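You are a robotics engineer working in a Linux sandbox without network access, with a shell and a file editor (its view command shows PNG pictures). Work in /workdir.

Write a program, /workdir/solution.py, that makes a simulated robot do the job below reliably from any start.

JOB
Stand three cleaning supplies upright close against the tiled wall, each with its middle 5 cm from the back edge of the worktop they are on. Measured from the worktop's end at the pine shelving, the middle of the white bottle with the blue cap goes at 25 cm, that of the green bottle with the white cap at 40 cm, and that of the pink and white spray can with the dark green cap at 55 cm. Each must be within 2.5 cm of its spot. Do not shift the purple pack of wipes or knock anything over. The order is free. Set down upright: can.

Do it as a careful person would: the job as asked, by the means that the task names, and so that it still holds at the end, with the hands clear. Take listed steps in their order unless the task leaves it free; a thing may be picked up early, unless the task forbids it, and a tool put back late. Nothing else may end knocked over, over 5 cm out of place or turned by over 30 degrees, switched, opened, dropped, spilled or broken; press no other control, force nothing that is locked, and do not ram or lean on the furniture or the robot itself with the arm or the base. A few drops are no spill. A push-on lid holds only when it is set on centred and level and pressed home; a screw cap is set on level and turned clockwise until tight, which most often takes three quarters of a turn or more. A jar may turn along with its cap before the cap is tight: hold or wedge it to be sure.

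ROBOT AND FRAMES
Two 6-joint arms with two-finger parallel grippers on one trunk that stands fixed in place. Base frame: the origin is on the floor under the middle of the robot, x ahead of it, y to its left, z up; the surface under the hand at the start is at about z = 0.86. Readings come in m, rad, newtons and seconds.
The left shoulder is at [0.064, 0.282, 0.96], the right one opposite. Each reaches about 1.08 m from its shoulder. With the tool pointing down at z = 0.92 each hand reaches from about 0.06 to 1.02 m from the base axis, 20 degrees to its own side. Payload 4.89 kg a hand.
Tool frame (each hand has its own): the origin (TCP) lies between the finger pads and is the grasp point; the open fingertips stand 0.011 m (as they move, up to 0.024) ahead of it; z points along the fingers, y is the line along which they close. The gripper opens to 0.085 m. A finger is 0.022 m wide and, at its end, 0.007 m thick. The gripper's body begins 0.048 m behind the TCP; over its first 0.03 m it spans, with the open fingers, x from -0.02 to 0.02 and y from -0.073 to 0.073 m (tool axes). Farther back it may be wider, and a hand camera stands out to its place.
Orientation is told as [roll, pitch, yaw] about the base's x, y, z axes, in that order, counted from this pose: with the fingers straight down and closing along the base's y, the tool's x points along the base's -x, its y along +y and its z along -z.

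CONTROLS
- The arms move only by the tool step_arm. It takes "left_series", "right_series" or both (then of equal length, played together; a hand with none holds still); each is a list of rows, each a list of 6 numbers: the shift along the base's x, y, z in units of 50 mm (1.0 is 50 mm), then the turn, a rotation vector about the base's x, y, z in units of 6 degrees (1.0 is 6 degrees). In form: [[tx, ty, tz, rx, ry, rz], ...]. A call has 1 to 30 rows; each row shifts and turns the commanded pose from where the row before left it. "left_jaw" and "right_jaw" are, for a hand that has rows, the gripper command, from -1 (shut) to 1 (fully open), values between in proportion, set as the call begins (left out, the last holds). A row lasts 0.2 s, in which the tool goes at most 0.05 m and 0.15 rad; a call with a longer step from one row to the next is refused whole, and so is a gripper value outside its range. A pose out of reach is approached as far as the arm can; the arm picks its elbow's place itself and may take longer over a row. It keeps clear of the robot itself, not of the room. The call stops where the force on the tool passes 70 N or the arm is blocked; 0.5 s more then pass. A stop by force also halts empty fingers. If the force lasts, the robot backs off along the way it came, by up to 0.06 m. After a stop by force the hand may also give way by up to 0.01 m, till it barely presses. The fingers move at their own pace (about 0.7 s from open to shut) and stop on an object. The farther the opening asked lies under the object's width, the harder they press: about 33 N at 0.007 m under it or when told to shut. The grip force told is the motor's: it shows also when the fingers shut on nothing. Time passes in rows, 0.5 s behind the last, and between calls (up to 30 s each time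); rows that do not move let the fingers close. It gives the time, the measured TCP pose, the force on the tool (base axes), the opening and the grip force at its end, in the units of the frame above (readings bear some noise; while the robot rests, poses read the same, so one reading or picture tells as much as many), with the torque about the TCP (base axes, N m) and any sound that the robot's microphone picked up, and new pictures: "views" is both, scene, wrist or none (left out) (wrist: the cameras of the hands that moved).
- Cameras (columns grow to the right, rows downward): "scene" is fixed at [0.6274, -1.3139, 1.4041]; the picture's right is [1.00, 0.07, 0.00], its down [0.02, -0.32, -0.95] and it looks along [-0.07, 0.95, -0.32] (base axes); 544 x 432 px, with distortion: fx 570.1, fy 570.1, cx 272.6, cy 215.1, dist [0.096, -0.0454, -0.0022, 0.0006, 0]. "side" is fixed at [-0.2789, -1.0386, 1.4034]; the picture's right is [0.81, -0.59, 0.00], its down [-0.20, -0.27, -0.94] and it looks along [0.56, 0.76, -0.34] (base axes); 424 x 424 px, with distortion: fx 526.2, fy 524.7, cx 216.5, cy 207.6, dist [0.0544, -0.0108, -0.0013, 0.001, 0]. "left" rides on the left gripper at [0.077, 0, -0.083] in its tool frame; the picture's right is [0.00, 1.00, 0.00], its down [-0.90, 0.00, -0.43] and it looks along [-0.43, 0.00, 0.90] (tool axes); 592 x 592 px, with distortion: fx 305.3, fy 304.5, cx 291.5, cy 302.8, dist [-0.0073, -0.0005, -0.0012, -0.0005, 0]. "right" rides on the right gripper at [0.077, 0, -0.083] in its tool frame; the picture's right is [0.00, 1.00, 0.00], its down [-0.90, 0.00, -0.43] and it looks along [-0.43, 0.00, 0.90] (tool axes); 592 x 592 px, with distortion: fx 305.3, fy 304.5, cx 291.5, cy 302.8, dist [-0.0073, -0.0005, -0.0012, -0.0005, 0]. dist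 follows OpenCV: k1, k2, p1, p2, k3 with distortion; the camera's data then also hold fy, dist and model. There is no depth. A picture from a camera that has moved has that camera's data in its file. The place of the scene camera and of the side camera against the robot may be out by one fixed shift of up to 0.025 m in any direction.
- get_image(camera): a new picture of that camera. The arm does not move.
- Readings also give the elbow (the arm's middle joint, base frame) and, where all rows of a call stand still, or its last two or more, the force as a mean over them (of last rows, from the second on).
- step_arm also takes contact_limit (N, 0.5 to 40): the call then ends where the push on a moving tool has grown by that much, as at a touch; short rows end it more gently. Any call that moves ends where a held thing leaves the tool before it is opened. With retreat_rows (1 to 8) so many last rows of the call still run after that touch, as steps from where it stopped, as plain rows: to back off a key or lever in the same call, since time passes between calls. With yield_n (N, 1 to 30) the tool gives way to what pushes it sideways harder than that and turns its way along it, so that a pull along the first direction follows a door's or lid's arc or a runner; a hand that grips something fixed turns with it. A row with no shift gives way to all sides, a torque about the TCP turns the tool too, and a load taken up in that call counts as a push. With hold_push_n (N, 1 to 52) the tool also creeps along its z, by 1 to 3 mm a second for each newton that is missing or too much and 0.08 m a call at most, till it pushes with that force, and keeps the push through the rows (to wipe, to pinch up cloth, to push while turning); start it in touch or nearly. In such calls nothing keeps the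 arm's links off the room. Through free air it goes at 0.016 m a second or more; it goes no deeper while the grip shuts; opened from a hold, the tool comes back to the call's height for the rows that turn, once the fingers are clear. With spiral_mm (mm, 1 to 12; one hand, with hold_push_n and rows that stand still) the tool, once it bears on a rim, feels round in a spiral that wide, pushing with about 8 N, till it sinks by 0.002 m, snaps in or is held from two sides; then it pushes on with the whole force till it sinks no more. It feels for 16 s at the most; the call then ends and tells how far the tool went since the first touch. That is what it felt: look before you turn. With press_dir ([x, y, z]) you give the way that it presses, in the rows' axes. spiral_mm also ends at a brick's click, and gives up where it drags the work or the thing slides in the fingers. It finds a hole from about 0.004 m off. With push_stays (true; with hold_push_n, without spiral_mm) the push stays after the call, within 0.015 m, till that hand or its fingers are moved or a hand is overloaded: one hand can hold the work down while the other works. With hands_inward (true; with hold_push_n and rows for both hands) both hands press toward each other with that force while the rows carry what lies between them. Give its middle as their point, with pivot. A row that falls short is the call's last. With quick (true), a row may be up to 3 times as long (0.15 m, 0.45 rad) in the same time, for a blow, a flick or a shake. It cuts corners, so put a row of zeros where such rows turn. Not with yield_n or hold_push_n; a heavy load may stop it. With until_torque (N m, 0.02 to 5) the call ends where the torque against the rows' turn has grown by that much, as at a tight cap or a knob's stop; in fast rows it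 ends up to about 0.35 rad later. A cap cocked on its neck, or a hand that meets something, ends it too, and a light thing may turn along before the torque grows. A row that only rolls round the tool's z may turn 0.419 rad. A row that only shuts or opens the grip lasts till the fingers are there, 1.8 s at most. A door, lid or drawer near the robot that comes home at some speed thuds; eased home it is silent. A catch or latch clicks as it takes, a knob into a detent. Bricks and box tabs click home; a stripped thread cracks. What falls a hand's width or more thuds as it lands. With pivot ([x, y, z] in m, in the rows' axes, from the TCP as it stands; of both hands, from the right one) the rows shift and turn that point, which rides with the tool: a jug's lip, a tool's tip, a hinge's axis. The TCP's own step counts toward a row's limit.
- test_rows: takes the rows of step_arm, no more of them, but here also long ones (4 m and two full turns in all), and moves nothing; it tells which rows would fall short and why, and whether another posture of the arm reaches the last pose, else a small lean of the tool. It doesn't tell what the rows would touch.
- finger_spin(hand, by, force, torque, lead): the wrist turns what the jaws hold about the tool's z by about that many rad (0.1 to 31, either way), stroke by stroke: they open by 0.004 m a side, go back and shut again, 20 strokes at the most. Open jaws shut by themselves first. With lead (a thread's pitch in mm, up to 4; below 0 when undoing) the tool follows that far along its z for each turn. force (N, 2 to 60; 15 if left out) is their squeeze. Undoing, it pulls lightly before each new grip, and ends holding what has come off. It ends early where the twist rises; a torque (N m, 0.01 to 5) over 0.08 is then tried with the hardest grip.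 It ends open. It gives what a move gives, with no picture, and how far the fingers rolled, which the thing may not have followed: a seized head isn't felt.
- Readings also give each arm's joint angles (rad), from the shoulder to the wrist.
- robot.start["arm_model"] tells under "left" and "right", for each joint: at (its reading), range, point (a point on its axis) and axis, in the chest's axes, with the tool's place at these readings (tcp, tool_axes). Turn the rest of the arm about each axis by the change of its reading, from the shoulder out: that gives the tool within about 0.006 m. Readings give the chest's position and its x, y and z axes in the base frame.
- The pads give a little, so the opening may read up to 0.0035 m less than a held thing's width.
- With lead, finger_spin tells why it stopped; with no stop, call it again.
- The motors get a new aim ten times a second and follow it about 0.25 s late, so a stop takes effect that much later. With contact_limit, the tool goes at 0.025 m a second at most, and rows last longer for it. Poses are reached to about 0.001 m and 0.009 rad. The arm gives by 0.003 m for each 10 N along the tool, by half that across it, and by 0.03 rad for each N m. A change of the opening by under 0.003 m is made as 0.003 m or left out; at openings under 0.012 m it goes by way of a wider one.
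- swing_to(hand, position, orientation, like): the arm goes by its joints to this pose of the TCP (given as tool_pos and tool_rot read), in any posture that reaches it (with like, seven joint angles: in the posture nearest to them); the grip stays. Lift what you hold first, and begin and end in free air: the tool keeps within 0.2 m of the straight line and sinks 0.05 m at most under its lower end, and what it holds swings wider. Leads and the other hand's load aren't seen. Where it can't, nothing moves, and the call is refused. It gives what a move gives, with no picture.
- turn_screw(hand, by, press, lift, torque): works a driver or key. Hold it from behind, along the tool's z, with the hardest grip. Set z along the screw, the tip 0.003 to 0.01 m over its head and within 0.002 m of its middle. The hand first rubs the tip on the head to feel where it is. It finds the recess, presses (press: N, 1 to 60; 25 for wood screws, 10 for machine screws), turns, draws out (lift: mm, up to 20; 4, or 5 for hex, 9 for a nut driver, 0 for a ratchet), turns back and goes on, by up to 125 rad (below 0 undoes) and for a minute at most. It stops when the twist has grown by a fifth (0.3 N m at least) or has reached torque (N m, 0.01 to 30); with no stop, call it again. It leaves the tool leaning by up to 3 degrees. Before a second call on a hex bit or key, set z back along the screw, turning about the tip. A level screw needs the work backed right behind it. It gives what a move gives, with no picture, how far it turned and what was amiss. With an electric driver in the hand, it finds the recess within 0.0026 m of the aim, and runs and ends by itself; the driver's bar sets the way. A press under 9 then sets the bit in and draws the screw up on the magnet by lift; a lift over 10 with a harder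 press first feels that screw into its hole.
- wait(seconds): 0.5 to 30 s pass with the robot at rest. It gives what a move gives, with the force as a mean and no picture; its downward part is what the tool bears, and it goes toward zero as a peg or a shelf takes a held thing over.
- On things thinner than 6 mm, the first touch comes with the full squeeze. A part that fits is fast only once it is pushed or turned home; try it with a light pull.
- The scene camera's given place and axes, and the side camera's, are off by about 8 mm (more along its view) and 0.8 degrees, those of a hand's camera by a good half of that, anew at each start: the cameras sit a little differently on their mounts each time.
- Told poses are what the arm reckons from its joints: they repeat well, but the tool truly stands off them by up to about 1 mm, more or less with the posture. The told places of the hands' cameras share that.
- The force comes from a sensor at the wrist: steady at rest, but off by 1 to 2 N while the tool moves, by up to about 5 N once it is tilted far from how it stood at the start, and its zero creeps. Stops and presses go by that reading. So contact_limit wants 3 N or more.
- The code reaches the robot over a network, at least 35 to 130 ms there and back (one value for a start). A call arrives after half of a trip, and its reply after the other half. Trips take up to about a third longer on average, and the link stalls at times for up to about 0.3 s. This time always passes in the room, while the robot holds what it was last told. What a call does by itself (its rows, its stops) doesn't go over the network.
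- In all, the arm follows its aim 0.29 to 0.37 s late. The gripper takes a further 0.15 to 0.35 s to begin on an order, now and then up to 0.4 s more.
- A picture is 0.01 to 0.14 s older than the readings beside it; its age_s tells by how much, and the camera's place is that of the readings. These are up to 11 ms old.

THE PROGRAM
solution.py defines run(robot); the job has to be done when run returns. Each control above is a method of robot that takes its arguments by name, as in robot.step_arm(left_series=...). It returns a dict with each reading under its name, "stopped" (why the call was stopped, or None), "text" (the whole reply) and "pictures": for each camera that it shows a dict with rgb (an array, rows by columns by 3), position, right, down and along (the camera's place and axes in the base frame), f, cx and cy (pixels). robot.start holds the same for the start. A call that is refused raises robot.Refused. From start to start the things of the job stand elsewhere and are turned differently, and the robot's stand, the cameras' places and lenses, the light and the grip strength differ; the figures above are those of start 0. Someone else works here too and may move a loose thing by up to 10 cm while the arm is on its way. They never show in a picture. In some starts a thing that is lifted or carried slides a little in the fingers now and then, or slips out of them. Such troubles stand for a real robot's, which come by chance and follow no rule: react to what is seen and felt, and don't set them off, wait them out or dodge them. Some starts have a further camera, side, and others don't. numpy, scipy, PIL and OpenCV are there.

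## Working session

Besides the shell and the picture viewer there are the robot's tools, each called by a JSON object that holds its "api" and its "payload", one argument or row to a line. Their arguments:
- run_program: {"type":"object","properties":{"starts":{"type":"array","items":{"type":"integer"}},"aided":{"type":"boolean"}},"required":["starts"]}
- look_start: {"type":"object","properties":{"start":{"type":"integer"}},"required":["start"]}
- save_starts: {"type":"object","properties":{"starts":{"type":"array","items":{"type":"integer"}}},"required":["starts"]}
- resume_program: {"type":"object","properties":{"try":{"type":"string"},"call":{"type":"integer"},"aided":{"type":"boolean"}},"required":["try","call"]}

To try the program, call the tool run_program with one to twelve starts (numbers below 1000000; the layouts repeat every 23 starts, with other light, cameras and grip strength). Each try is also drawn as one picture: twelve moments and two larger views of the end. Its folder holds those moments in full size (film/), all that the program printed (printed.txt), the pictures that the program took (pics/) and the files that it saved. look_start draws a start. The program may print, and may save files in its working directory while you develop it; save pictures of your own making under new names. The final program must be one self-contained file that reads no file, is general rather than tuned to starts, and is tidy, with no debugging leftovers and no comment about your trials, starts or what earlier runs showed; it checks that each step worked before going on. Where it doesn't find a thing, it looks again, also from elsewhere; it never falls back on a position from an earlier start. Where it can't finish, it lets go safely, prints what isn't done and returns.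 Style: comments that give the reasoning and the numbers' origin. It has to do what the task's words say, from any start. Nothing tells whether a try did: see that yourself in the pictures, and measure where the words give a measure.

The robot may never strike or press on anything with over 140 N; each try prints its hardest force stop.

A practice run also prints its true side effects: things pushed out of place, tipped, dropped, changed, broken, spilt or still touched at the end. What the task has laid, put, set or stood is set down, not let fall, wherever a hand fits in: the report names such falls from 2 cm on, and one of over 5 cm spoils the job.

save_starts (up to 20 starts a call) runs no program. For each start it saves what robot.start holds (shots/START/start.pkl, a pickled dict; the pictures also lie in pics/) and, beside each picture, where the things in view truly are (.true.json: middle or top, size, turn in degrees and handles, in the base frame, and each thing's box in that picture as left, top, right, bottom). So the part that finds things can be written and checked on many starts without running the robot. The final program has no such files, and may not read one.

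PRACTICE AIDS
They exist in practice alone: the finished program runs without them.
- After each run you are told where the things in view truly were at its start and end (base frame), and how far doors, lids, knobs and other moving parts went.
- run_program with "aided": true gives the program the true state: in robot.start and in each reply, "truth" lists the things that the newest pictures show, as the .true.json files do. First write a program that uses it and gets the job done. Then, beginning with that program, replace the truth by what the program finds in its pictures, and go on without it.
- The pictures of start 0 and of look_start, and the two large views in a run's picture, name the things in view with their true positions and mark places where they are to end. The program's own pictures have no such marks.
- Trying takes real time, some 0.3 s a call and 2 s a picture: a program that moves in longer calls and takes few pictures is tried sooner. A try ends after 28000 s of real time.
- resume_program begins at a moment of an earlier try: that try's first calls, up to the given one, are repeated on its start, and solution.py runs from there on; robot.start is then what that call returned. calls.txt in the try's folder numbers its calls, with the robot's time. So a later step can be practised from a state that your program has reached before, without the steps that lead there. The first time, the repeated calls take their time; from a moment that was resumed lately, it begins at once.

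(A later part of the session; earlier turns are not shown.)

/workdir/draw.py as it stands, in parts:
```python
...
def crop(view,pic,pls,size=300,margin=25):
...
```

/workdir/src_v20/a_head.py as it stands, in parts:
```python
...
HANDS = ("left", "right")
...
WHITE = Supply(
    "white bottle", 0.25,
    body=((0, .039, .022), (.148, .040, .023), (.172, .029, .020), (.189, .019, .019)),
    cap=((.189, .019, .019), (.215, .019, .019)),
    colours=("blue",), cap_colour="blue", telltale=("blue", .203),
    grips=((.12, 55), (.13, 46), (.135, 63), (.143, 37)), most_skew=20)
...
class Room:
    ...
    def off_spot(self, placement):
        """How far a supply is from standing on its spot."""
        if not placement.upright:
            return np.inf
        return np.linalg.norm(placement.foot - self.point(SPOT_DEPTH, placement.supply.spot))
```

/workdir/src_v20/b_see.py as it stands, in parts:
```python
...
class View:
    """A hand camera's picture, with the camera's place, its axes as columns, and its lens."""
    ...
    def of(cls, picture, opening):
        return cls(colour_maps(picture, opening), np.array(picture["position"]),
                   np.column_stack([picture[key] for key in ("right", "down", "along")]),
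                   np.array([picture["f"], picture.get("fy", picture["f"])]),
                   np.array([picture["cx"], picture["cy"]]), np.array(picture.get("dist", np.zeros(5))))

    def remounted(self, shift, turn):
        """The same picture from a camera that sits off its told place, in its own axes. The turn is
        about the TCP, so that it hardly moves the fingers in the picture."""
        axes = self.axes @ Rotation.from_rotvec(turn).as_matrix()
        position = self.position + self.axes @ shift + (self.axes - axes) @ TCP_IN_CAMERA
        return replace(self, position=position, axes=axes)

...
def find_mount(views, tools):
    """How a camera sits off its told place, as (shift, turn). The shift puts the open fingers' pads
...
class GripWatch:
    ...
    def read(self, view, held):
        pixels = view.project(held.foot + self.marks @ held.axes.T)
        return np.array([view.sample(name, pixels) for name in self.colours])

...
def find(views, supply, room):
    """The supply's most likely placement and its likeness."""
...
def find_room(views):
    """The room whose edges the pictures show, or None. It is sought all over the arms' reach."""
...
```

```bash
cd /workdir && cat src/c_plan.py
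```

```text
# ---------------------------------------------------------------------------------------------
# The arms' geometry and the choice of grasps and paths
# ---------------------------------------------------------------------------------------------

class Arm:
    """Closed-form inverse kinematics in the elbow-up posture, and the arm's bulk as spheres.
    The right arm is the left one's mirror image."""

    SHOULDER, UPPER_ARM, FOREARM = 5, 10, 22  # how many of the spheres reach to the end of each

    def __init__(self, start, hand):
        model = start["arm_model"][hand]
        self.hand = hand
        self.mirror = np.array([1.0, 1.0 if hand == "left" else -1.0, 1.0])
        joints = [0, 1, 3, 4, 5, 6]  # the third reading belongs to no joint
        base, shoulder, elbow, wrist, knee, flange = np.array(model["point"])[joints]
        _, sideways, _, _, link, _ = np.array(model["axis"])[joints]
        hub = knee + ((flange - knee) @ link) * link  # where the last two axes cross
        across = lambda v: np.linalg.norm(v - (v @ sideways) * sideways)
        self.base = (base + start["chest position"]) * self.mirror
        self.upper, self.fore = across(elbow - shoulder), across(wrist - elbow)
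        self.link = across(hub - wrist)
        self.offset = abs((hub - base) @ sideways)
        self.upper_offset = abs((shoulder - base) @ sideways)
        self.tool = np.linalg.norm(model["tcp"] - hub)
        self.limits = np.array(model["range"])[joints]

    def solve(self, poses):
        """For each pose: the joint angles, the room to the arm's limits as a length, and the
        spheres of the links from the shoulder out."""
        axes = tool_axes(poses)
        tool_x, tool_z = axes[..., 0] * self.mirror, axes[..., 2] * self.mirror
        tcp = poses[:, :3] * self.mirror
        dot = lambda a, b: (a * b).sum(-1)
        hub = tcp - self.tool * tool_z
        out = hub - self.base
        radius = np.hypot(out[:, 0], out[:, 1])
        pan = np.arctan2(out[:, 1], out[:, 0]) + np.arcsin(np.minimum(self.offset / radius, 1))
        ahead = np.column_stack([np.cos(pan), np.sin(pan), 0 * pan])
        side = np.cross(UP, ahead)
        link = np.cross(tool_z, side)
        link /= np.linalg.norm(link, axis=1, keepdims=True) + 1e-9
        wrist = hub + self.offset * side - self.link * link
        far, high = dot(wrist - self.base, ahead), wrist[:, 2] - self.base[2]
        span = np.hypot(far, high)
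        bend = np.arccos(np.clip((span ** 2 - self.upper ** 2 - self.fore ** 2)
                                 / (2 * self.upper * self.fore), -1, 1))
        lean = np.arctan2(far, high) - np.arctan2(self.fore * np.sin(bend),
                                                  self.upper + self.fore * np.cos(bend))
        pitch = lean + bend - np.arctan2(-link[:, 2], dot(link, ahead))
        swing = np.arccos(np.clip(-dot(tool_z, side), -1, 1))
        roll = np.arctan2(dot(np.cross(link, tool_x), tool_z), -dot(link, tool_x))
        angles = np.column_stack([-pan, lean, bend, pitch, swing, roll])

        # Keep off the stretched elbow, the base's axis, the wrist's singular pose and the joints'
        # ends; 1 rad counts as 0.1 m.
        to_ends = np.minimum(angles - self.limits[:, 0], self.limits[:, 1] - angles).min(axis=1)
        room = np.min([self.upper + self.fore - span - 0.005, radius - self.offset - 0.03,
                       0.1 * (np.sin(swing) - 0.3), 0.1 * (to_ends - 0.15)], axis=0)

        base = np.broadcast_to(self.base, hub.shape)
        elbow = base + self.upper * (np.sin(lean)[:, None] * ahead + np.cos(lean)[:, None] * UP)
        inward = self.upper_offset * side
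        # (from, to, radius as seen in the scene pictures, number of spheres)
        capsules = [(base - 0.7 * inward, base - 1.16 * inward, 0.06, 2),
                    (base - inward, elbow - inward, 0.06, 8), (elbow - 0.6 * inward, elbow, 0.06, 2),
                    (elbow, wrist, 0.042, 10), (wrist + 0.015 * side, hub - self.link * link, 0.047, 5),
                    (hub - self.link * link, hub + 0.015 * link, 0.047, 4),
                    (hub - 0.015 * tool_z, tcp - 0.14 * tool_z, 0.045, 4)]
        centres = np.concatenate([np.linspace(a, b, n, axis=1) for a, b, _, n in capsules], axis=1)
        radii = np.repeat([c[2] for c in capsules], [c[3] for c in capsules])
        return angles, room, with_radii(centres * self.mirror, radii)


def with_radii(centres, radii):
    return np.concatenate([centres, np.broadcast_to(radii, centres.shape[:-1])[..., None]], -1)


def hand_spheres(opening):
    """The gripper and its camera in the tool's frame, from the sizes in the robot's description."""
    spheres = [(0, 0, -0.095, 0.04), (0.077, 0, -0.095, 0.032), (0.045, 0, -0.115, 0.03)]
    for side in (-1, 1):
        spheres += [(x, side * (opening / 2 + 0.003), z, 0.005)
                    for x in (-0.006, 0.006) for z in (0.014, -0.005)]
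        spheres += [(0, side * (opening / 2 + 0.009), -0.026, 0.013),
                    (0, side * (opening / 2 + 0.012), -0.045, 0.016),
                    (0, side * (opening / 4 + 0.031), -0.07, 0.021)]
    return np.array(spheres)


def carried(spheres, poses):
    """Spheres given in the tool's frame, at each of the poses."""
    centres = poses[:, None, :3] + np.einsum("nij,kj->nki", tool_axes(poses), spheres[:, :3])
    return with_radii(centres, spheres[:, 3])


def sphere_gap(a, b):
    a, b = a.reshape(-1, 4), b.reshape(-1, 4)
    return (cdist(a[:, :3], b[:, :3]) - a[:, 3:] - b[:, 3]).min() if len(b) else np.inf


def box_gap(spheres, low, high):
    beyond = np.maximum(np.array(low) - spheres[..., :3], spheres[..., :3] - np.array(high))
    distance = np.linalg.norm(np.maximum(beyond, 0), axis=-1) + np.minimum(beyond.max(axis=-1), 0)
    return (distance - spheres[..., 3]).min()


def sample_path(path, step=0.02):
    """Poses along straight legs between waypoints; a turn counts by its sweep at the wrist."""
    poses = [np.array(path[:1], float)]
    for a, b in zip(path, path[1:]):
        count = int(max(np.linalg.norm(b[:3] - a[:3]), 0.25 * np.linalg.norm(b[3:] - a[3:])) / step)
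        poses.append(np.linspace(a, b, count + 2)[1:])
    return np.vstack(poses)


@dataclass(frozen=True, eq=False)
class Transfer:
    """A planned move of one supply: the hand, its way in to the grasp, and how the supply ends."""
    hand: str
    grasp: Grasp
    opening: float
    entry: list
    goal: Placement
    merit: float
    dragged: bool


def best_of(transfers):
    return max(filter(None, transfers), key=lambda transfer: transfer.merit, default=None)


# Heights over the worktop. Sponges, mugs and brushes, up to LOW_THINGS tall, may be anywhere. Glass
# jugs and jars hardly show in a picture, so the back of the worktop to both sides of the row of
# spots counts as filled up to TALL_THINGS.
LOW_THINGS = 0.10
TALL_THINGS = 0.23
CARRYING_HEIGHTS = (0.135, 0.265)  # of the load's foot: over the low things, over the other supplies
HOVER = 0.025  # of a supply's foot, where the feeling for the worktop begins
NEAR = 0.16  # a supply is shuffled this far at most
AMPLE_GAP = 0.025  # more clearance than this is worth nothing more
LEAST_GAP = 0.003
FAR = 5.0


class Planner:
    """Chooses grasps and paths by their clearance from the room, the supplies and the robot."""

    # The robot's camera mast, measured in the scene pictures.
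    MAST = np.array([(-0.085, 0, z, 0.03) for z in np.arange(0.8, 1.45, 0.04)] + [(-0.06, 0, 1.52, 0.12)])
    SOLIDS = [((-FAR, -FAR, -FAR), (0, FAR, FAR)),  # wall
              ((-FAR, -FAR, -FAR), (SHELVING_DEPTH, 0, FAR)),  # shelving
              ((-FAR, -FAR, 0.08), (0.86, -0.09, 0.22)),  # the open door that juts out of it
              ((-FAR, -FAR, -FAR), (0.35, WHITE.spot - 0.115, TALL_THINGS - 0.04)),
              ((-FAR, CAN.spot + 0.15, -FAR), (0.35, FAR, TALL_THINGS))]
    # Where the tallest of the low things stand. Even a landing hand keeps its camera out of it.
    WASHING_UP = ((0.35, 0, -FAR), (0.50, FAR, LOW_THINGS))
    # The pack of wipes may lie anywhere along the front edge, and jut out over it. An arm that
    # turns outward swings its shoulder forward at that height.
    WIPES = ((0, 0, -FAR), (WORKTOP_DEPTH + 0.02, FAR, 0.055))

    def __init__(self, arms, room, hand_poses, placements, missed_picks=()):
        self.arms, self.room, self.hand_poses, self.placements = arms, room, hand_poses, placements
        self.missed_picks = missed_picks

    def gap(self, hand, path, opening=FULL_OPENING, grasp=None, ignore=None, landing=False):
        """The least clearance along a path. `ignore` is the supply that the hand goes for; when
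        `landing`, the hand and its load may come down among the low things."""
        arm, poses = self.arms[hand], sample_path(path)
        angles, room, links = arm.solve(poses)
        if room.min() < 0 or np.abs(np.diff(angles, axis=0)).max(initial=0) > 0.4:
            return min(room.min(), -0.001)
        gripper = carried(hand_spheres(opening), poses)
        load = carried(grasp.in_tool().spheres(), poses) if grasp else gripper[:, :0]
        everything = np.concatenate([links, gripper, load], axis=1)
        local = lambda spheres: with_radii(self.room.local(spheres[..., :3]), spheres[..., 3])

        other = HANDS[hand == "left"]
        other_pose = self.hand_poses[other][None]
        robot = np.vstack([self.MAST, self.arms[other].solve(other_pose)[2][0],
                           carried(hand_spheres(FULL_OPENING), other_pose)[0]])
        supplies = np.vstack([np.zeros((0, 4))] + [
            p.spheres() for s, p in self.placements.items() if s is not ignore])
        stand = np.array([(*(arm.base * arm.mirror - UP * drop), 0.075) for drop in (0, 0.06, 0.12)])
        inner, outer = links[:, None, :Arm.UPPER_ARM], everything[:, Arm.FOREARM:, None]
        to_own_arm = (np.linalg.norm(outer[..., :3] - inner[..., :3], axis=-1) - outer[..., 3] - inner[..., 3]).min()
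        robot_parts = everything[:, :everything.shape[1] - load.shape[1]]
        stooping = poses[:, 2].min() < WORKTOP_Z + 0.05  # for a supply that lies
        among_low = (links[:, :-2] if landing else everything)[:, Arm.SHOULDER:]
        # The robot holds its parts some 0.03 m apart by itself, so they get that much more.
        gaps = [room.min(), sphere_gap(everything, robot) - 0.03, to_own_arm - 0.02,
                sphere_gap(outer, stand) - 0.02, sphere_gap(everything, supplies),
                box_gap(local(among_low), (-FAR, 0, -FAR), (WORKTOP_DEPTH, FAR, LOW_THINGS)),
                box_gap(local(robot_parts), (-FAR, 0, -FAR), (WORKTOP_DEPTH, FAR, 0)) + 0.015 * landing,
                box_gap(local(gripper[:, :3]), *self.WASHING_UP) + (0.04 if stooping else 0.01),
                box_gap(local(links[:, :Arm.SHOULDER]), *self.WIPES), box_gap(local(robot_parts), *self.SOLIDS[0])]
        gaps += [box_gap(local(robot_parts if landing else everything), *box) for box in self.SOLIDS[1:]]
        return min(AMPLE_GAP, *gaps)

    def best_path(self, hand, paths, **kwargs):
        """Of the paths, the one with the best balance of clearance and shortness, and its merit."""
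        best = None, -np.inf
        for path in sorted(paths, key=path_length):
            cost = 0.01 * path_length(path)
            if AMPLE_GAP - cost <= best[1]:
                break
            gap = self.gap(hand, path, **kwargs)
            if gap >= LEAST_GAP and gap - cost > best[1]:
                best = path, gap - cost
        return best

    def escape(self, hand, start):
        """Small steps, each to the clearest neighbouring pose, that lead out of a tight place."""
        steps = np.vstack([np.eye(5), -np.eye(5)]) * (0.02, 0.02, 0.02, 5 * DEG, 5 * DEG)
        path = [start]
        while self.gap(hand, path[-1:]) < LEAST_GAP and len(path) < 20:
            path.append(max(path[-1] + steps, key=lambda pose: self.gap(hand, [pose])))
        return path

    def route(self, hand, start, goal):
        """A path for the empty hand: straight, or over everything, or by way of the arm's front."""
        *escape, start = self.escape(hand, start)
        paths = [[start, goal]]
        for height in (0.33, 0.42):
            up, over = (np.r_[p[:2], max(p[2], WORKTOP_Z + height), p[3:]] for p in (start, goal))
            front = np.array([0.38, 0.2 * self.arms[hand].mirror[1], WORKTOP_Z + height, 10 * DEG, 0])
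            for via in ([up], [over], [up, over], [front], [up, front], [front, over], [up, front, over]):
                paths.append([start, *via, goal])
        path, _ = self.best_path(hand, paths)
        return path and escape + path

    def leanings(self, hand, pose):
        """The pose as it is, and leaning more away from the shoulder, which gains reach higher up."""
        out = pose[:3] - self.arms[hand].base * self.arms[hand].mirror
        least = 20 * DEG * np.cos(pose[4] - np.arctan2(out[1], out[0]))
        return [pose] + [np.r_[pose[:3], least, pose[4]]] * int((least - pose[3]) * least > 0)

    def entries(self, hand, pick, upright):
        """Ways for the open hand to a pose around a supply, each from where its camera sees it."""
        if not upright:
            over = np.r_[pick[:2], WORKTOP_Z + LOW_THINGS + 0.07, pick[3:]]
            return [[pose, shifted(pick, 0.05 * UP), pick] for pose in self.leanings(hand, over)]
        over = np.r_[pick[:2], WORKTOP_Z + TALL_THINGS + 0.045, pick[3:]]
        back = shifted(pick, -0.09 * heading(pick[4]) + 0.045 * UP)  # the fingertips are clear of it
        behind = np.r_[back[:2] - 0.06 * heading(pick[4])[:2], WORKTOP_Z + 0.30, back[3:]]
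        return [[pose, (over + pick) / 2, pick] for pose in self.leanings(hand, over)] + [[behind, back, pick]]

    def way_out(self, hand, pose, supply, opening=FULL_OPENING):
        """The clearest way up from a pose at a supply, as (gap, path): an entry in reverse, always rising."""
        paths = [[np.r_[p[:2], max(p[2], pose[2] + 0.02 * count), p[3:]] for count, p in enumerate(entry[::-1])]
                 for entry in self.entries(hand, pose, upright=pose[2] > WORKTOP_Z + 0.07)]
        gaps = [self.gap(hand, path, opening, ignore=supply, landing=True) for path in paths]
        return max(gaps), paths[np.argmax(gaps)]

    @cache
    def picks(self, hand, placement, choices):
        """The workable ones of the ways that `choices` gives to take a supply, as (merit, grasp, opening,
        entry), best first. Those like one that has failed lose merit, and drop out at the third miss."""
        found = []
        for cost, grasp, yaw, opening in choices(placement):
            for turn in (wrap(yaw), wrap(yaw) - np.copysign(2 * np.pi, wrap(yaw))):
                pick = grasp.pose(placement, turn)
                misses = sum(np.linalg.norm(pick[:2] - missed[:2]) < 0.02 and abs(turn - missed[4]) < 45 * DEG
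                             for missed in self.missed_picks)
                if abs(turn) < 1.5 * np.pi and misses < 3:
                    entry, merit = self.best_path(hand, self.entries(hand, pick, placement.upright),
                                                  opening=opening, ignore=grasp.supply, landing=True)
                    if entry:
                        found.append((merit - cost - 0.005 * abs(turn) - 0.012 * misses, grasp, opening, entry))
        return sorted(found, key=lambda pick: -pick[0])

    def places(self, hand, grasp, goal):
        """The workable poses to set a supply down as `goal`, as (merit, pose), best first.
        A standing supply may be turned any way."""
        found = []
        for yaw in self.room.yaw + np.arange(-60, 61, 10) * DEG if goal.upright else [goal.yaw]:
            place = grasp.pose(goal, yaw)
            gap = self.gap(hand, self.lead_in(place) + [place], ignore=grasp.supply, landing=True)
            if gap >= LEAST_GAP:
                gap = min(gap, self.way_out(hand, place, grasp.supply)[0])
            if gap >= LEAST_GAP:
                slack = min(self.arms[hand].solve(place[None])[1][0], 0.06)
                found.append((gap + 0.2 * slack - 0.003 * abs(yaw - self.room.yaw), place))
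        return sorted(found, key=lambda entry: -entry[0])

    def set_back(self, pose):
        """The pose kept 0.13 m from the wall. Higher up, the arms reach no nearer."""
        return shifted(pose, -max(0.13 - self.room.local(pose[:3])[0], 0) * heading(self.room.yaw))

    def lead_in(self, place):
        """From the carrying height down to just over a set-down pose."""
        return [shifted(self.set_back(place), CARRYING_HEIGHTS[0] * UP), shifted(place, HOVER * UP)]

    def lift(self, hand, grasp, start, ends, height):
        """The way up from `start` to over one of `ends`, till all of the load is `height` high, or None."""
        paths = []
        for end in ends:
            rise = max(WORKTOP_Z + height - grasp.held_at(end).lowest, 0)
            paths.append([start, shifted(start, min(HOVER, rise) * UP), shifted(end, rise * UP)])
        return self.best_path(hand, paths, opening=grasp.width, grasp=grasp, ignore=grasp.supply, landing=True)[0]

    def lifts(self, hand, grasp, start, goal):
        """The workable ways up, as (cost, height, path), best first. A supply that lies is best turned
        upright at once: so it can slide three times as far before it is lost."""
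        up = self.set_back(start)
        kinds = [(0, self.leanings(hand, up))]
        if goal.upright and not grasp.held_at(start).upright:
            kinds = [(0, [np.r_[up[:3], grasp.tilt, up[4]]]), (0.006, self.leanings(hand, up))]
        return [(cost + 0.05 * height, height, path) for cost, ends in kinds for height in CARRYING_HEIGHTS
                if (path := self.lift(hand, grasp, start, ends, height))]

    def shuffle(self, hand, grasp, start, goal):
        """As `carry`, to a goal close by, with the load kept just clear of the worktop. Unless the goal
        is the supply's spot, it ends turned as the goal is."""
        yaws = [start[4]]
        if self.room.off_spot(goal) > 0.02:
            turns = np.arange(-4, 5, 2 if goal.upright else 4) + (goal.upright and grasp.across_wide)
            yaws = [yaw for yaw in goal.yaw + turns * np.pi / 2 if abs(yaw - start[4]) < 135 * DEG]
        found = []
        for place in (grasp.pose(goal, yaw) for yaw in yaws):
            if place[3] > 70 * DEG:  # the wrist would be among the low things
                continue
            low = [shifted(pose, max(WORKTOP_Z + HOVER - grasp.held_at(pose).lowest, 0) * UP)
                   for pose in np.linspace(start, place, 4 if abs(place[3] - start[3]) > 20 * DEG else 2)]
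            gap = self.gap(hand, [*low, place], grasp.width, grasp, grasp.supply, landing=True)
            if gap >= LEAST_GAP and (gap := min(gap, self.way_out(hand, place, grasp.supply)[0])) >= LEAST_GAP:
                found.append((gap + AMPLE_GAP, [start, *low, place]))
        return max(found, key=lambda way: way[0], default=None)

    def drag(self, hand, grasp, start, goal):
        """As `carry`, sliding a lying supply straight over the worktop."""
        # At first it may lean on another supply, so the first quarter of the way isn't checked.
        shift = (goal.middle - grasp.held_at(start).middle) * (1, 1, 0)
        path = [shifted(start, share * shift) for share in (0.25, 1)]
        opening = narrow_opening(grasp)
        gap = min(self.gap(hand, path, opening, grasp, grasp.supply, landing=True),
                  self.way_out(hand, path[-1], grasp.supply, opening)[0])
        return (gap, path) if gap >= LEAST_GAP else None

    def carry(self, hand, grasp, start, goal):
        """The best way for the loaded hand, as (merit, path), or None. The path ends with a pose
        that hovers over the goal and one that sets the load down."""
        if np.linalg.norm((grasp.held_at(start).middle - goal.middle)[:2]) < NEAR:
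            if way := self.shuffle(hand, grasp, start, goal):
                return way
        options = dict(opening=grasp.width, grasp=grasp, ignore=grasp.supply)
        found, lifts = [], self.lifts(hand, grasp, start, goal)
        for (merit, place), (cost, height, lift) in itertools.product(self.places(hand, grasp, goal)[:4], lifts):
            end, hover = self.lead_in(place)
            depth, along, _ = self.room.local(lift[-1][:3])
            lane = self.room.local(end[:3])[1]
            detours = [[], [(0.3, lane)], [(depth, lane)], [(0.3, along), (0.3, lane)],
                       [(depth, along + 0.12), (0.3, lane)], [(0.3, lane + 0.12)], [(0.3, lane - 0.12)]]
            paths = [[lift[-1], *(np.r_[self.room.point(*corner)[:2], place[2] + height, end[3:]]
                                  for corner in detour), end] for detour in detours]
            path, path_merit = self.best_path(hand, paths, **options)
            if path:
                found.append((merit + path_merit - cost, lift + path[1:] + [hover, place]))
                if path_merit > AMPLE_GAP / 2:
                    break
        return max(found, key=lambda way: way[0], default=None)

    def carry_firmly(self, hand, grasp, start, goal):
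        return self.carry(hand, grasp, start, goal) if grasp.firm else None

    def transfer(self, placement, goal, means):
        """The best way to bring a supply to `goal` by one of the means above, or None."""
        found, dragged = [], means is Planner.drag
        for hand in HANDS:
            picks = self.picks(hand, placement, drag_choices if dragged else grasp_choices)
            workable = 0
            for merit, grasp, opening, entry in picks[:24]:
                way = means(self, hand, grasp, entry[-1], goal)
                if way and self.route(hand, self.hand_poses[hand], entry[0]):
                    end = grasp.held_at(way[1][-1])
                    found.append(Transfer(hand, grasp, opening, entry, end, merit + way[0], dragged))
                    workable += 1
                if workable == 3:
                    break
        return best_of(found)


def narrow_opening(grasp):
    """For tight places: it leaves each finger 11 mm, enough for the error of the finding."""
    return min(grasp.width + 0.022, FULL_OPENING)


def drag_choices(placement):
    """As grasp_choices, for a lying supply that isn't lifted: so any part of it will do, from either end."""
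    for height, tilt, way in itertools.product((0.025, 0.06, 0.095, 0.13, 0.20), range(60, 121, 10), (1, -1)):
        grasp = Grasp(placement.supply, height, way * 0.011, way * tilt * DEG, across_wide=not placement.on_edge)
        yield 1e-4 * abs(tilt - 90), grasp, placement.yaw + (way < 0) * np.pi, narrow_opening(grasp)


def deep_grasp(supply, height, tilt, across_wide):
    """The grasp that reaches as near to the axis as leaves 5 mm between the supply and the edge of the
    gripper's body, which is 48 mm behind the TCP and 20 mm to its side."""
    edge_back = 0.048 * np.sin(tilt) - 0.02 * abs(np.cos(tilt))
    edge_height = height + 0.048 * np.cos(tilt) + np.copysign(0.02 * np.sin(tilt), np.cos(tilt))
    near = supply.half_widths(min(edge_height, supply.height))[1 if across_wide else 0]
    least = 0.004 if across_wide else 0.008  # the pads come forward as they close
    return Grasp(supply, height, max(near + 0.005 - edge_back, least), tilt, across_wide)


def grasp_choices(placement):
    """Ways to grip a supply, as (cost, grasp, the tool's yaw, opening). A cost is the clearance
    that is worth giving up to avoid that way."""
    supply = placement.supply
    if not placement.upright:
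        # Their weight acts about 0.1 m from the foot. Held farther from there, they swing.
        for height, tilt in itertools.product((0.10, 0.112), np.array([52, 58, 65, 78, 90, 102, 115]) * DEG):
            grasp = deep_grasp(supply, height, tilt, across_wide=not placement.on_edge)
            yield 0.012 * abs(tilt - 65 * DEG) + 0.3 * (height - 0.10), grasp, placement.yaw, FULL_OPENING
        return
    for height, tilt in supply.grips:
        thin, wide = (deep_grasp(supply, height, tilt * DEG, across_wide) for across_wide in (False, True))
        # Higher up a bottle tapers, and has less way to slide before it is lost.
        cost = 1e-4 * abs(tilt - 55) + 0.7 * (height - supply.grips[0][0])
        if supply.is_round:
            turns = [(yaw * DEG, 0) for yaw in range(-120, 121, 20)]
        else:
            turns = [(placement.yaw + flip + skew * DEG, 7e-4 * abs(skew)) for flip in (0, np.pi)
                     for skew in range(-supply.most_skew, supply.most_skew + 1, 10)]
            for side in (-1, 1):  # its wide side leaves the open fingers only a few millimetres
                yield cost + 0.018, wide, placement.yaw + side * np.pi / 2, FULL_OPENING
        for yaw, skew_cost in turns:
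            yield cost + skew_cost, thin, yaw, FULL_OPENING
            yield cost + skew_cost + 0.005, thin, yaw, narrow_opening(thin)


def path_length(path):
    legs = np.diff(path, axis=0)
    return np.linalg.norm(legs[:, :3], axis=1).sum() + 0.1 * np.linalg.norm(legs[:, 3:], axis=1).sum()
```

```bash
cd /workdir && cat src/d_body.py; cat build.sh; cat ed.py; cat src/z_dev.py
```

```text
# ---------------------------------------------------------------------------------------------
# Moving the hands
# ---------------------------------------------------------------------------------------------

ROW_TIME = 0.2
ROW_UNITS = np.array([0.05] * 3 + [6 * DEG] * 3)
MOST_ROWS = 30
STILL = [[0.0] * 6]
TOOL_DOWN = np.diag([-1.0, 1.0, -1.0])  # the pose that the robot's angles are counted from


class Body:
    """The robot's controls in terms of tool poses, with the newest readings."""

    def __init__(self, robot):
        self.robot = robot
        self.reading = robot.start
        # The yaw is carried along because a reading can't tell +180 from -180 degrees.
        self.yaws = dict.fromkeys(HANDS, 0.0)

    def axes(self, hand):
        return Rotation.from_euler("xyz", self.reading[f"{hand}_tool_rot"]).as_matrix() @ TOOL_DOWN

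    def pose(self, hand):
        axes = self.axes(hand)
        yaw = self.yaws[hand] + wrap(np.arctan2(-axes[0, 1], axes[1, 1]) - self.yaws[hand])
        return np.r_[self.reading[f"{hand}_tool_pos"], np.arctan2(-axes[2, 0], -axes[2, 2]), yaw]

    def poses(self):
        return {hand: self.pose(hand) for hand in HANDS}

    def opening(self, hand):
        return self.reading[f"{hand}_gripper_width"]

    def step(self, **arguments):
        """One call of step_arm; returns why it was stopped or refused, or None."""
        try:
            self.reading = self.robot.step_arm(**arguments)
        except self.robot.Refused as refusal:
            return str(refusal)
        return self.reading["stopped"]

    def rows(self, hand, poses):
        """Rows that lead from the hand's measured pose through the given ones."""
        points = np.vstack([self.pose(hand)[:3], poses[:, :3]])
        turns = Rotation.from_matrix(np.concatenate([self.axes(hand)[None], tool_axes(poses)]))
        steps = np.hstack([np.diff(points, axis=0), (turns[1:] * turns[:-1].inv()).as_rotvec()])
        return (steps / ROW_UNITS).tolist()

    def follow(self, paths, speed=0.2, **options):
        """Moves each hand along its waypoints; returns why a call was stopped, or None."""
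        legs = {hand: timed([self.pose(hand), *path], speed) for hand, path in paths.items()}
        count = max(map(len, legs.values()))
        for poses in legs.values():
            poses += poses[-1:] * (count - len(poses))
        for chunk in np.array_split(np.arange(count), -(-count // (MOST_ROWS - 1))):
            parts = {hand: np.array(poses)[chunk] for hand, poses in legs.items()}
            rows = {f"{hand}_series": self.rows(hand, part) + STILL for hand, part in parts.items()}
            stopped = self.step(**rows, **options)
            for hand, part in parts.items():
                nearest = np.linalg.norm(part[:, :3] - self.pose(hand)[:3], axis=1).argmin()
                self.yaws[hand] = part[nearest if stopped else -1, 4]
                if not stopped and np.linalg.norm(self.pose(hand)[:3] - part[-1, :3]) > 0.01:
                    stopped = f"the {hand} hand fell short"
            if stopped:
                return stopped
        return None

    def move(self, hand, path, speed=0.2, **options):
        stopped = self.follow({hand: path}, speed, **options)
        if stopped:
            raise Trouble(f"the {hand} arm was stopped: {stopped}")

    def lower(self, hand, distance):
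        """Sinks by at most `distance`; returns whether it ended on a touch. Rows of 1.5 mm keep
        what the arm's lag adds to the 4 N of the touch to a few newtons."""
        depths = np.arange(0.0015, distance, 0.0015)
        poses = np.array([shifted(self.pose(hand), -depth * UP) for depth in depths])
        return any(self.step(**{f"{hand}_series": self.rows(hand, part)}, contact_limit=4)
                   for part in np.array_split(poses, -(-len(poses) // MOST_ROWS)))

    def set_jaws(self, hand, opening):
        """Opens or shuts the fingers; 1.2 s cover their delay and their travel."""
        command = float(np.clip(2 * opening / FULL_OPENING - 1, -1, 1))
        self.step(**{f"{hand}_series": STILL * 6, f"{hand}_jaw": command})

    def picture(self, camera):
        return self.robot.get_image(camera=camera)["pictures"][camera]

    def view(self, hand):
        return View.of(self.picture(hand), self.opening(hand))


def timed(path, speed):
    """One pose a row along the waypoints, each leg eased in and out so that a load isn't jerked."""
    poses = []
    for a, b in zip(path, path[1:]):
        length = max(np.linalg.norm(b[:3] - a[:3]), 0.36 * np.linalg.norm(b[3:] - a[3:]))
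        if length > 5e-4 or (b is path[-1] and not poses):
            count = int(np.ceil(length / (speed * ROW_TIME))) + 2
            shares = np.minimum(1.0, np.minimum(np.arange(1, count + 1), np.arange(count, 0, -1)) / 3)
            shares = np.cumsum(shares) / shares.sum()
            poses += [a + share * (b - a) for share in shares]
    return poses
cd /workdir; cat src/a_head.py src/b_see.py src/c_plan.py src/d_body.py src/e_job.py ${1:+src/z_dev.py} > solution.py; python3 -c "import solution"; rm -rf __pycache__; wc -l solution.py
def sub(f,a,b):
    s=open(f).read(); assert s.count(a)==1,(f,a,s.count(a)); open(f,'w').write(s.replace(a,b))
def between(f,a,b,new):
    s=open(f).read(); i=s.index(a); j=s.index(b,i); open(f,'w').write(s[:i]+new+s[j:])
A,B,C,D,J,Z=['src/%s.py'%f for f in 'a_head b_see c_plan d_body e_job z_dev'.split()]


# ---- development logging (not part of the final program) ----
import sys, pickle, time
_LOG = []
def _note(*a): _LOG.append(' '.join(map(str, a)))
_perform, _look, _survey, _follow, _step, _run, _slid, _refit = Job.perform, Job.look, Job.survey, Body.follow, Body.step, run, GripWatch.has_slid, refit
_J = {}
def perform(self, t):
    g = t.grasp
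    print('%s %s h%d t%d w%d yaw %d op%d ->%s %s' % (g.supply.name[:5], t.hand[0], g.height*1e3, g.tilt/DEG, g.across_wide, t.entry[-1][4]/DEG, t.opening*1e3, self.room.local(t.goal.foot)[:2].round(2), '' if t.goal.upright else 'DRAG' if t.dragged else 'lying'))
    p = self.placements[g.supply]
    if not p.upright: print('  lies', self.room.local(p.middle).round(3), int(p.yaw/DEG), 'E'*int(p.on_edge), int(np.arcsin(p.axes[2,2])/DEG))
    _note('PERFORM', g, t.hand)
    _perform(self, t)
def survey(self):
    _survey(self)
    _note('SURVEY', len(self.views), [(s.name[:5], p.at(.1).round(3).tolist(), int(p.yaw/DEG), p.upright, 'E'*int(p.on_edge), int(np.arcsin(min(p.axes[2,2],1))/DEG), round(float(likeness(self.views, p)), 2)) for s, p in self.placements.items()])
    if len(self.views) > 6: print('survey views', len(self.views), [s.name[:5] for s in self.placements])
def step(self, **k):
    r = _step(self, **k); h = 'left' if 'left_series' in k else 'right'
    _note('  step', h[0], 't=%.1f' % self.reading['clock'], self.pose(h).round(3).tolist(), 'w', self.opening(h), 'F', self.reading[h+'_ft_force'], {a: b for a, b in k.items() if 'series' not in a}, r or '')
    if r and k.get('contact_limit') != 4: print('  stop t=%.0f' % self.reading['clock'], r[:70])
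    return r
def has_slid(self, view, pose):
    r = _slid(self, view, pose); g = self.grasp
    _note('  watch', r, round(g.height, 3), round(g.back, 3), round(g.tilt/DEG))
    if r: print('  slid h%d b%d t%d' % (g.height*1e3, g.back*1e3, g.tilt/DEG))
    return r
_picture = Body.picture
_PICS = []
def picture(self, camera):
    p = _picture(self, camera); _note('  picture', len(_PICS), camera)
    _PICS.append(dict(hand=camera, pic=p, pose=self.pose(camera), opening=self.opening(camera), clock=self.reading['clock']))
    return p
_bear = Job.take_bearings
def take_bearings(self):
    _J['job'] = self; _bear(self); _note('ROOM', self.room, self.mounts); print('room %.3f %.3f %.1f' % (self.room.x, self.room.y, self.room.yaw/DEG))
def refit(views, placement, *a, **k):
    r = _refit(views, placement, *a, **k)
    if sys._getframe(1).f_code.co_name == 'reach_for': _note('  refit', r.at(.1).round(4).tolist(), int(r.yaw/DEG), len(views), round(float(likeness(views, r)), 2))
    return r
Job.perform, Job.survey, Body.step, GripWatch.has_slid, Body.picture, Job.take_bearings = perform, survey, step, has_slid, picture, take_bearings
def run(robot):
    t0 = time.time()
    try: _run(robot)
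    finally:
        j = _J['job']; print('clock %.0f real %.0f pics %d' % (j.body.reading['clock'], time.time()-t0, len(_PICS)))
        open('log.txt', 'w').write('\n'.join(_LOG)+'\n')
        pickle.dump(dict(pics=_PICS, room=j.room and (j.room.x, j.room.y, j.room.yaw), mounts=j.mounts), open('pics.pkl', 'wb'))
```

```bash
cd /workdir && cat runs/020_start1017/pics/236_left.json; echo; ls runs/019_start219 runs/018_start190; sed -n 1,30p runs/020_start1017/calls.txt; tail -8 runs/020_start1017/calls.txt; wc -l runs/020_start1017/calls.txt; nproc; cat tall2.py
```

```text
{"position": [0.3384, 0.2713, 1.0901], "right": [0.0773, 0.997, 0.0015], "down": [0.461, -0.037, 0.8867], "along": [0.884, -0.0679, -0.4625], "f": 305.3, "cx": 291.5, "cy": 302.8, "fy": 304.5, "dist": [-0.0073, -0.0005, -0.0012, -0.0005, 0], "model": "radial", "age_s": 0.038}
runs/018_start190:
calls.txt
film
film.png
log.txt
pics
pics.pkl
printed.txt
solution.py

runs/019_start219:
calls.txt
film
film.png
pics
printed.txt
solution.py
1 2.0 s step_arm
2 4.7 s step_arm
3 4.8 s get_image
4 5.1 s get_image
5 8.3 s step_arm
6 11.1 s step_arm
7 11.2 s get_image
8 13.1 s get_image
9 17.6 s step_arm
10 19.1 s step_arm
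11 19.2 s get_image
12 19.4 s get_image
13 22.1 s step_arm
14 24.8 s step_arm
15 24.9 s get_image
16 25.1 s get_image
17 33.6 s step_arm
18 35.8 s step_arm
19 45.3 s step_arm
20 45.4 s get_image
21 49.2 s step_arm
22 49.3 s get_image
23 53.2 s step_arm
24 55.8 s step_arm
25 55.9 s get_image
26 57.6 s step_arm
27 57.7 s get_image
28 59.6 s step_arm
29 62.0 s step_arm
30 65.0 s step_arm
278 626.0 s get_image
279 626.2 s get_image
280 628.8 s step_arm
281 631.6 s step_arm
282 631.7 s get_image
283 631.8 s get_image
284 638.0 s step_arm
285 640.2 s step_arm
285 runs/020_start1017/calls.txt
2
"""offline: whole sequence, with the true clearance of hand and links to the other things at pick and place"""
import sys; LAY=sys.argv[1:]; sys.argv=['x','k']
exec(open('tlie.py').read())
OWN=('cream cleaner','washing-up','air fresh','kitchen unit','lid')
def true_gap(T,sp):
    best=(1,'')
    for n,t in T.items():
        if n.startswith(OWN) or 'centre' not in t: continue
        if 'size' in t and len(t['size'])==3 and 'foot_top_z' in t:
            a=np.radians(t['yaw']); Rm=np.array([[np.cos(a),-np.sin(a),0],[np.sin(a),np.cos(a),0],[0,0,1]])
            loc=with_radii((sp[:,:3]-[*t['centre'][:2],0])@Rm,sp[:,3]); h=np.array(t['size'])/2
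            g=box_gap(loc,(-h[0],-h[1],t['foot_top_z'][0]),(h[0],h[1],t['foot_top_z'][1]))
        elif 'corners' in t:
            c=np.array(t['corners']); g=box_gap(sp,(*c[:,:2].min(0),.86),(*c[:,:2].max(0),t['top_z']))
        else: continue
        best=min(best,(g,n))
    return best
for s in map(int,LAY):
    T=truth(s); w=T['kitchen unit worktop']['top']; r=R(); r.start=start(s)
    j=Job(r); j.room=Room(w[0]+.4,w[1]+.65,0); j.placements={u:true_placement(globals(),u,T) for u in SUPPLIES}
    j.body.poses=lambda:dict(PARKED); j.wipes=np.array(T['pack of floor wipes']['centre']); stub(j); out=[]; t0=time.time()
    for n in range(9):
        t=j.next_transfer()
        if not t: break
        g=t.grasp; p=j.placements[g.supply]
        way=j.planner().carry(t.hand,g,t.entry[-1],t.goal) if j.room.off_spot(t.goal)<.02 else None
        poses=sample_path(t.entry)
        if way: poses=np.vstack([poses,sample_path(way[1])])
        sp=np.concatenate([j.arms[t.hand].solve(poses)[2],carried(hand_spheres(t.opening),poses)],axis=1).reshape(-1,4)
        tg=true_gap(T,sp)
        j.placements[g.supply]=t.goal; d=np.linalg.norm((p.middle-t.goal.middle)[:2])
        out.append('%s%s(d%.2f h%d t%d%s m%.3f%s)%s'%(g.supply.name[0],t.hand[0].upper(),j.room.local(p.middle)[0],g.height*1e3,g.tilt/DEG,'' if g.firm else ' W',t.merit,' !%s %.3f'%(tg[1],tg[0]) if tg[0]<.015 else '','' if j.room.off_spot(t.goal)<.02 else '>%s d%.2f'%('DRAG' if t.dragged else 'up' if t.goal.upright else 'lie',d)))
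    print(s,'ok' if all(j.room.off_spot(p)<.02 for p in j.placements.values()) else 'FAIL','x%.2f'%j.room.x,*out,'%.0fs'%(time.time()-t0),flush=True)
```

```bash
cd /workdir && python3 - <<'E'
from PIL import Image
d='runs/020_start1017/pics/'
M=Image.new('RGB',(1600,800))
for i,(n,box) in enumerate([('131_left',(220,320,360,460)),('236_left',(220,340,360,480)),('269_left',(220,340,360,480)),('305_left',(220,330,360,470)),
   ('129_left',(220,190,360,330)),('234_left',(220,190,360,330)),('267_left',(220,190,360,330)),('303_left',(220,190,360,330))]):
    M.paste(Image.open(d+n+'.png').crop(box).resize((400,400),Image.BICUBIC),((i%4)*400,(i//4)*400))
M.save('/tmp/m3.png')
E
```

```text
(no output)
```

View /tmp/m3.png

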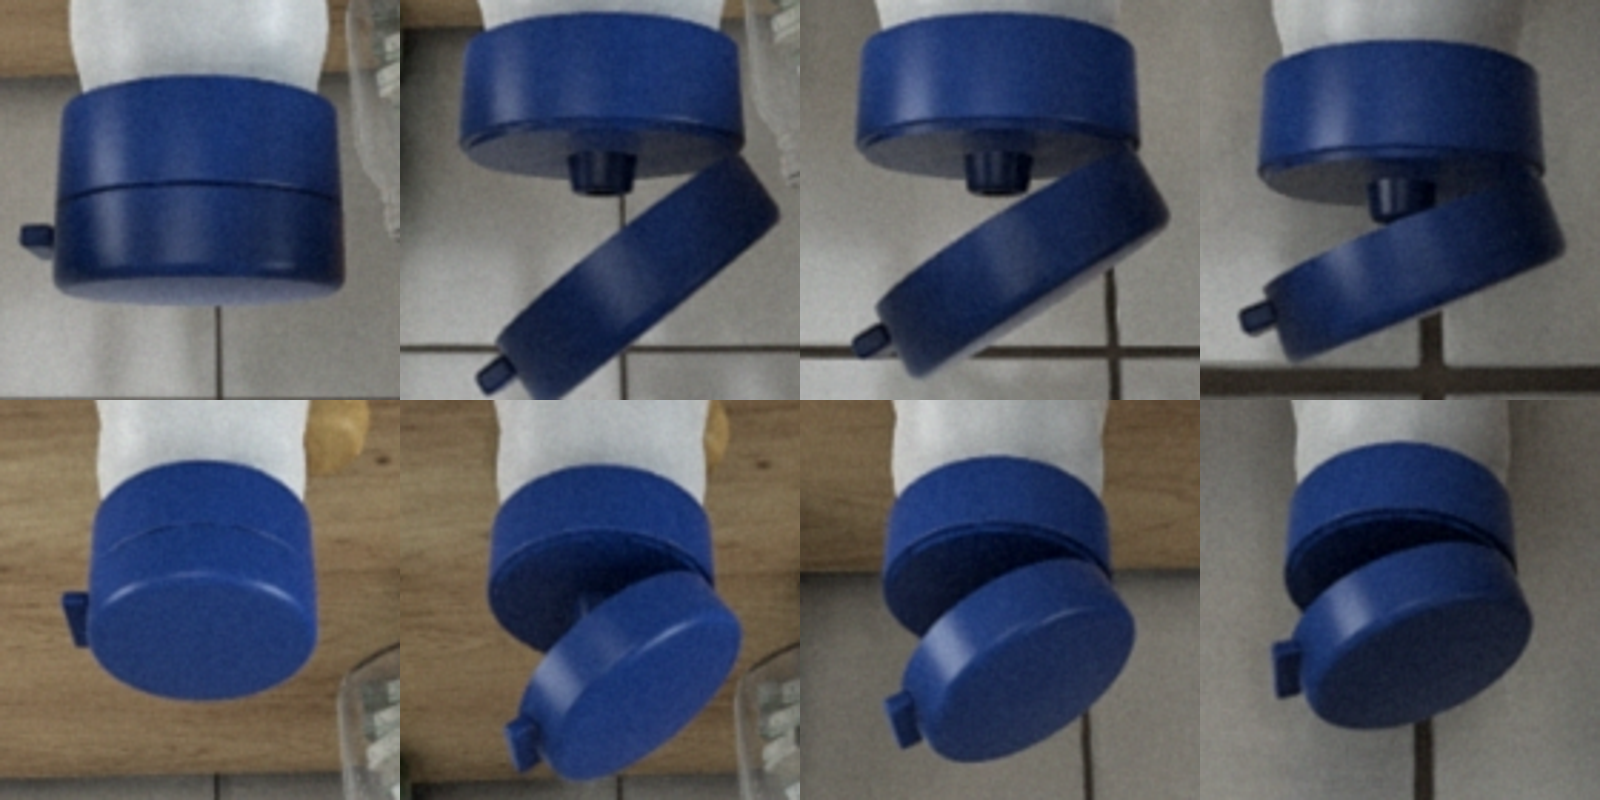

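```bash
cd /workdir && cat > lidprep.py <<'E'
"""offline: per run, the mounts, room and the white bottle's last finding, from the saved pictures"""
import sys,glob,json,pickle,os
import numpy as np
from PIL import Image
for f in 'a_head b_see c_plan d_body e_job'.split(): exec(open(f'/workdir/src/{f}.py').read())
def load(f):
    p=json.load(open(f[:-4]+'.json')); p['rgb']=np.array(Image.open(f).convert('RGB')); return p
CAM=np.array([[0,1,0],[-0.90,0,-0.43],[-0.43,0,0.90]]).T; CAM/=np.linalg.norm(CAM,axis=0)
def tool_of(v):
    axes=v.axes@CAM.T; return v.position-axes@np.array([0.077,0,-0.083]),axes
def hand_of(f): return f[:-4].split('_')[-1]
def pics(run): return [f for f in sorted(glob.glob(run+'/pics/*.png')) if hand_of(f) in HANDS and '/000_' not in f]
if __name__=='__main__':
    for run in sys.argv[1:]:
        if os.path.exists(run+'/prep.pkl'): continue
        fs=pics(run); mounts={}; allv=[]
        for h in HANDS:
            vs=[View.of(load(f),.085) for f in fs if hand_of(f)==h][:2] if 0 else [View.of(load(f),.085) for f in [f for f in fs if hand_of(f)==h][:2]]
            mounts[h]=find_mount(vs,[tool_of(v) for v in vs]); allv+=[v.remounted(*mounts[h]) for v in vs]
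        room=find_room(allv)
        vs=[View.of(load(f),.085).remounted(*mounts[hand_of(f)]) for f in fs[-4:]]
        p,s=find(vs,WHITE,room) if room else (None,0)
        pickle.dump((mounts,room and (room.x,room.y,room.yaw),p and (p.foot,p.axes)),open(run+'/prep.pkl','wb'))
        print(run,room and round(room.off_spot(p),4),round(s,2),flush=True)
E
(timeout 560 python3 lidprep.py runs/020_* runs/018_start19[0-4] > /tmp/p1.txt 2>&1 &) ; timeout 560 python3 lidprep.py runs/019_* runs/018_start19[5-9] runs/018_start2* runs/018_start18* 2>&1 | tail -30; sleep 5; cat /tmp/p1.txt
```

```text
runs/019_start200 0.0017 0.46
runs/019_start202 0.0064 0.4
runs/019_start204 0.004 0.47
runs/019_start205 0.001 0.42
runs/019_start206 0.0038 0.44
runs/019_start207 0.0049 0.39
runs/019_start209 0.0025 0.42
runs/019_start210 0.0029 0.47
runs/019_start212 0.0029 0.45
runs/019_start216 0.0033 0.43
runs/019_start219 0.0043 0.37
runs/019_start220 0.0048 0.46
runs/018_start195 0.0055 0.31
runs/018_start196 0.0035 0.44
runs/018_start197 0.0037 0.47
runs/018_start199 0.005 0.47
<string>:288: RuntimeWarning: Mean of empty slice.
numpy/_core/_methods.py:144: RuntimeWarning: invalid value encountered in scalar divide
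  ret = ret.dtype.type(ret / rcount)
Traceback (most recent call last):
  File "/workdir/lidprep.py", line 23, in <module>
    pickle.dump((mounts,room and (room.x,room.y,room.yaw),p and (p.foot,p.axes)),open(run+'/prep.pkl','wb'))
                                                                                 ~~~~^^^^^^^^^^^^^^^^^^^^^^
FileNotFoundError: [Errno 2] No such file or directory: 'runs/018_start2*/prep.pkl'
runs/020_start1003 0.0042 0.42
runs/020_start1017 0.0015 0.42
runs/020_start12345 0.0027 0.41
runs/020_start2026 0.0019 0.41
runs/020_start210 0.0035 0.51
runs/020_start3001 0.0047 0.44
runs/020_start31415 0.0032 0.47
runs/020_start4242 0.0055 0.43
runs/020_start5150 0.0041 0.46
runs/020_start65444 0.003 0.43
runs/020_start7777 0.003 0.45
runs/020_start99994 0.0025 0.48
runs/018_start190 0.0026 0.47
runs/018_start191 0.0027 0.45
runs/018_start192 0.0012 0.44
runs/018_start194 0.0016 0.4
```

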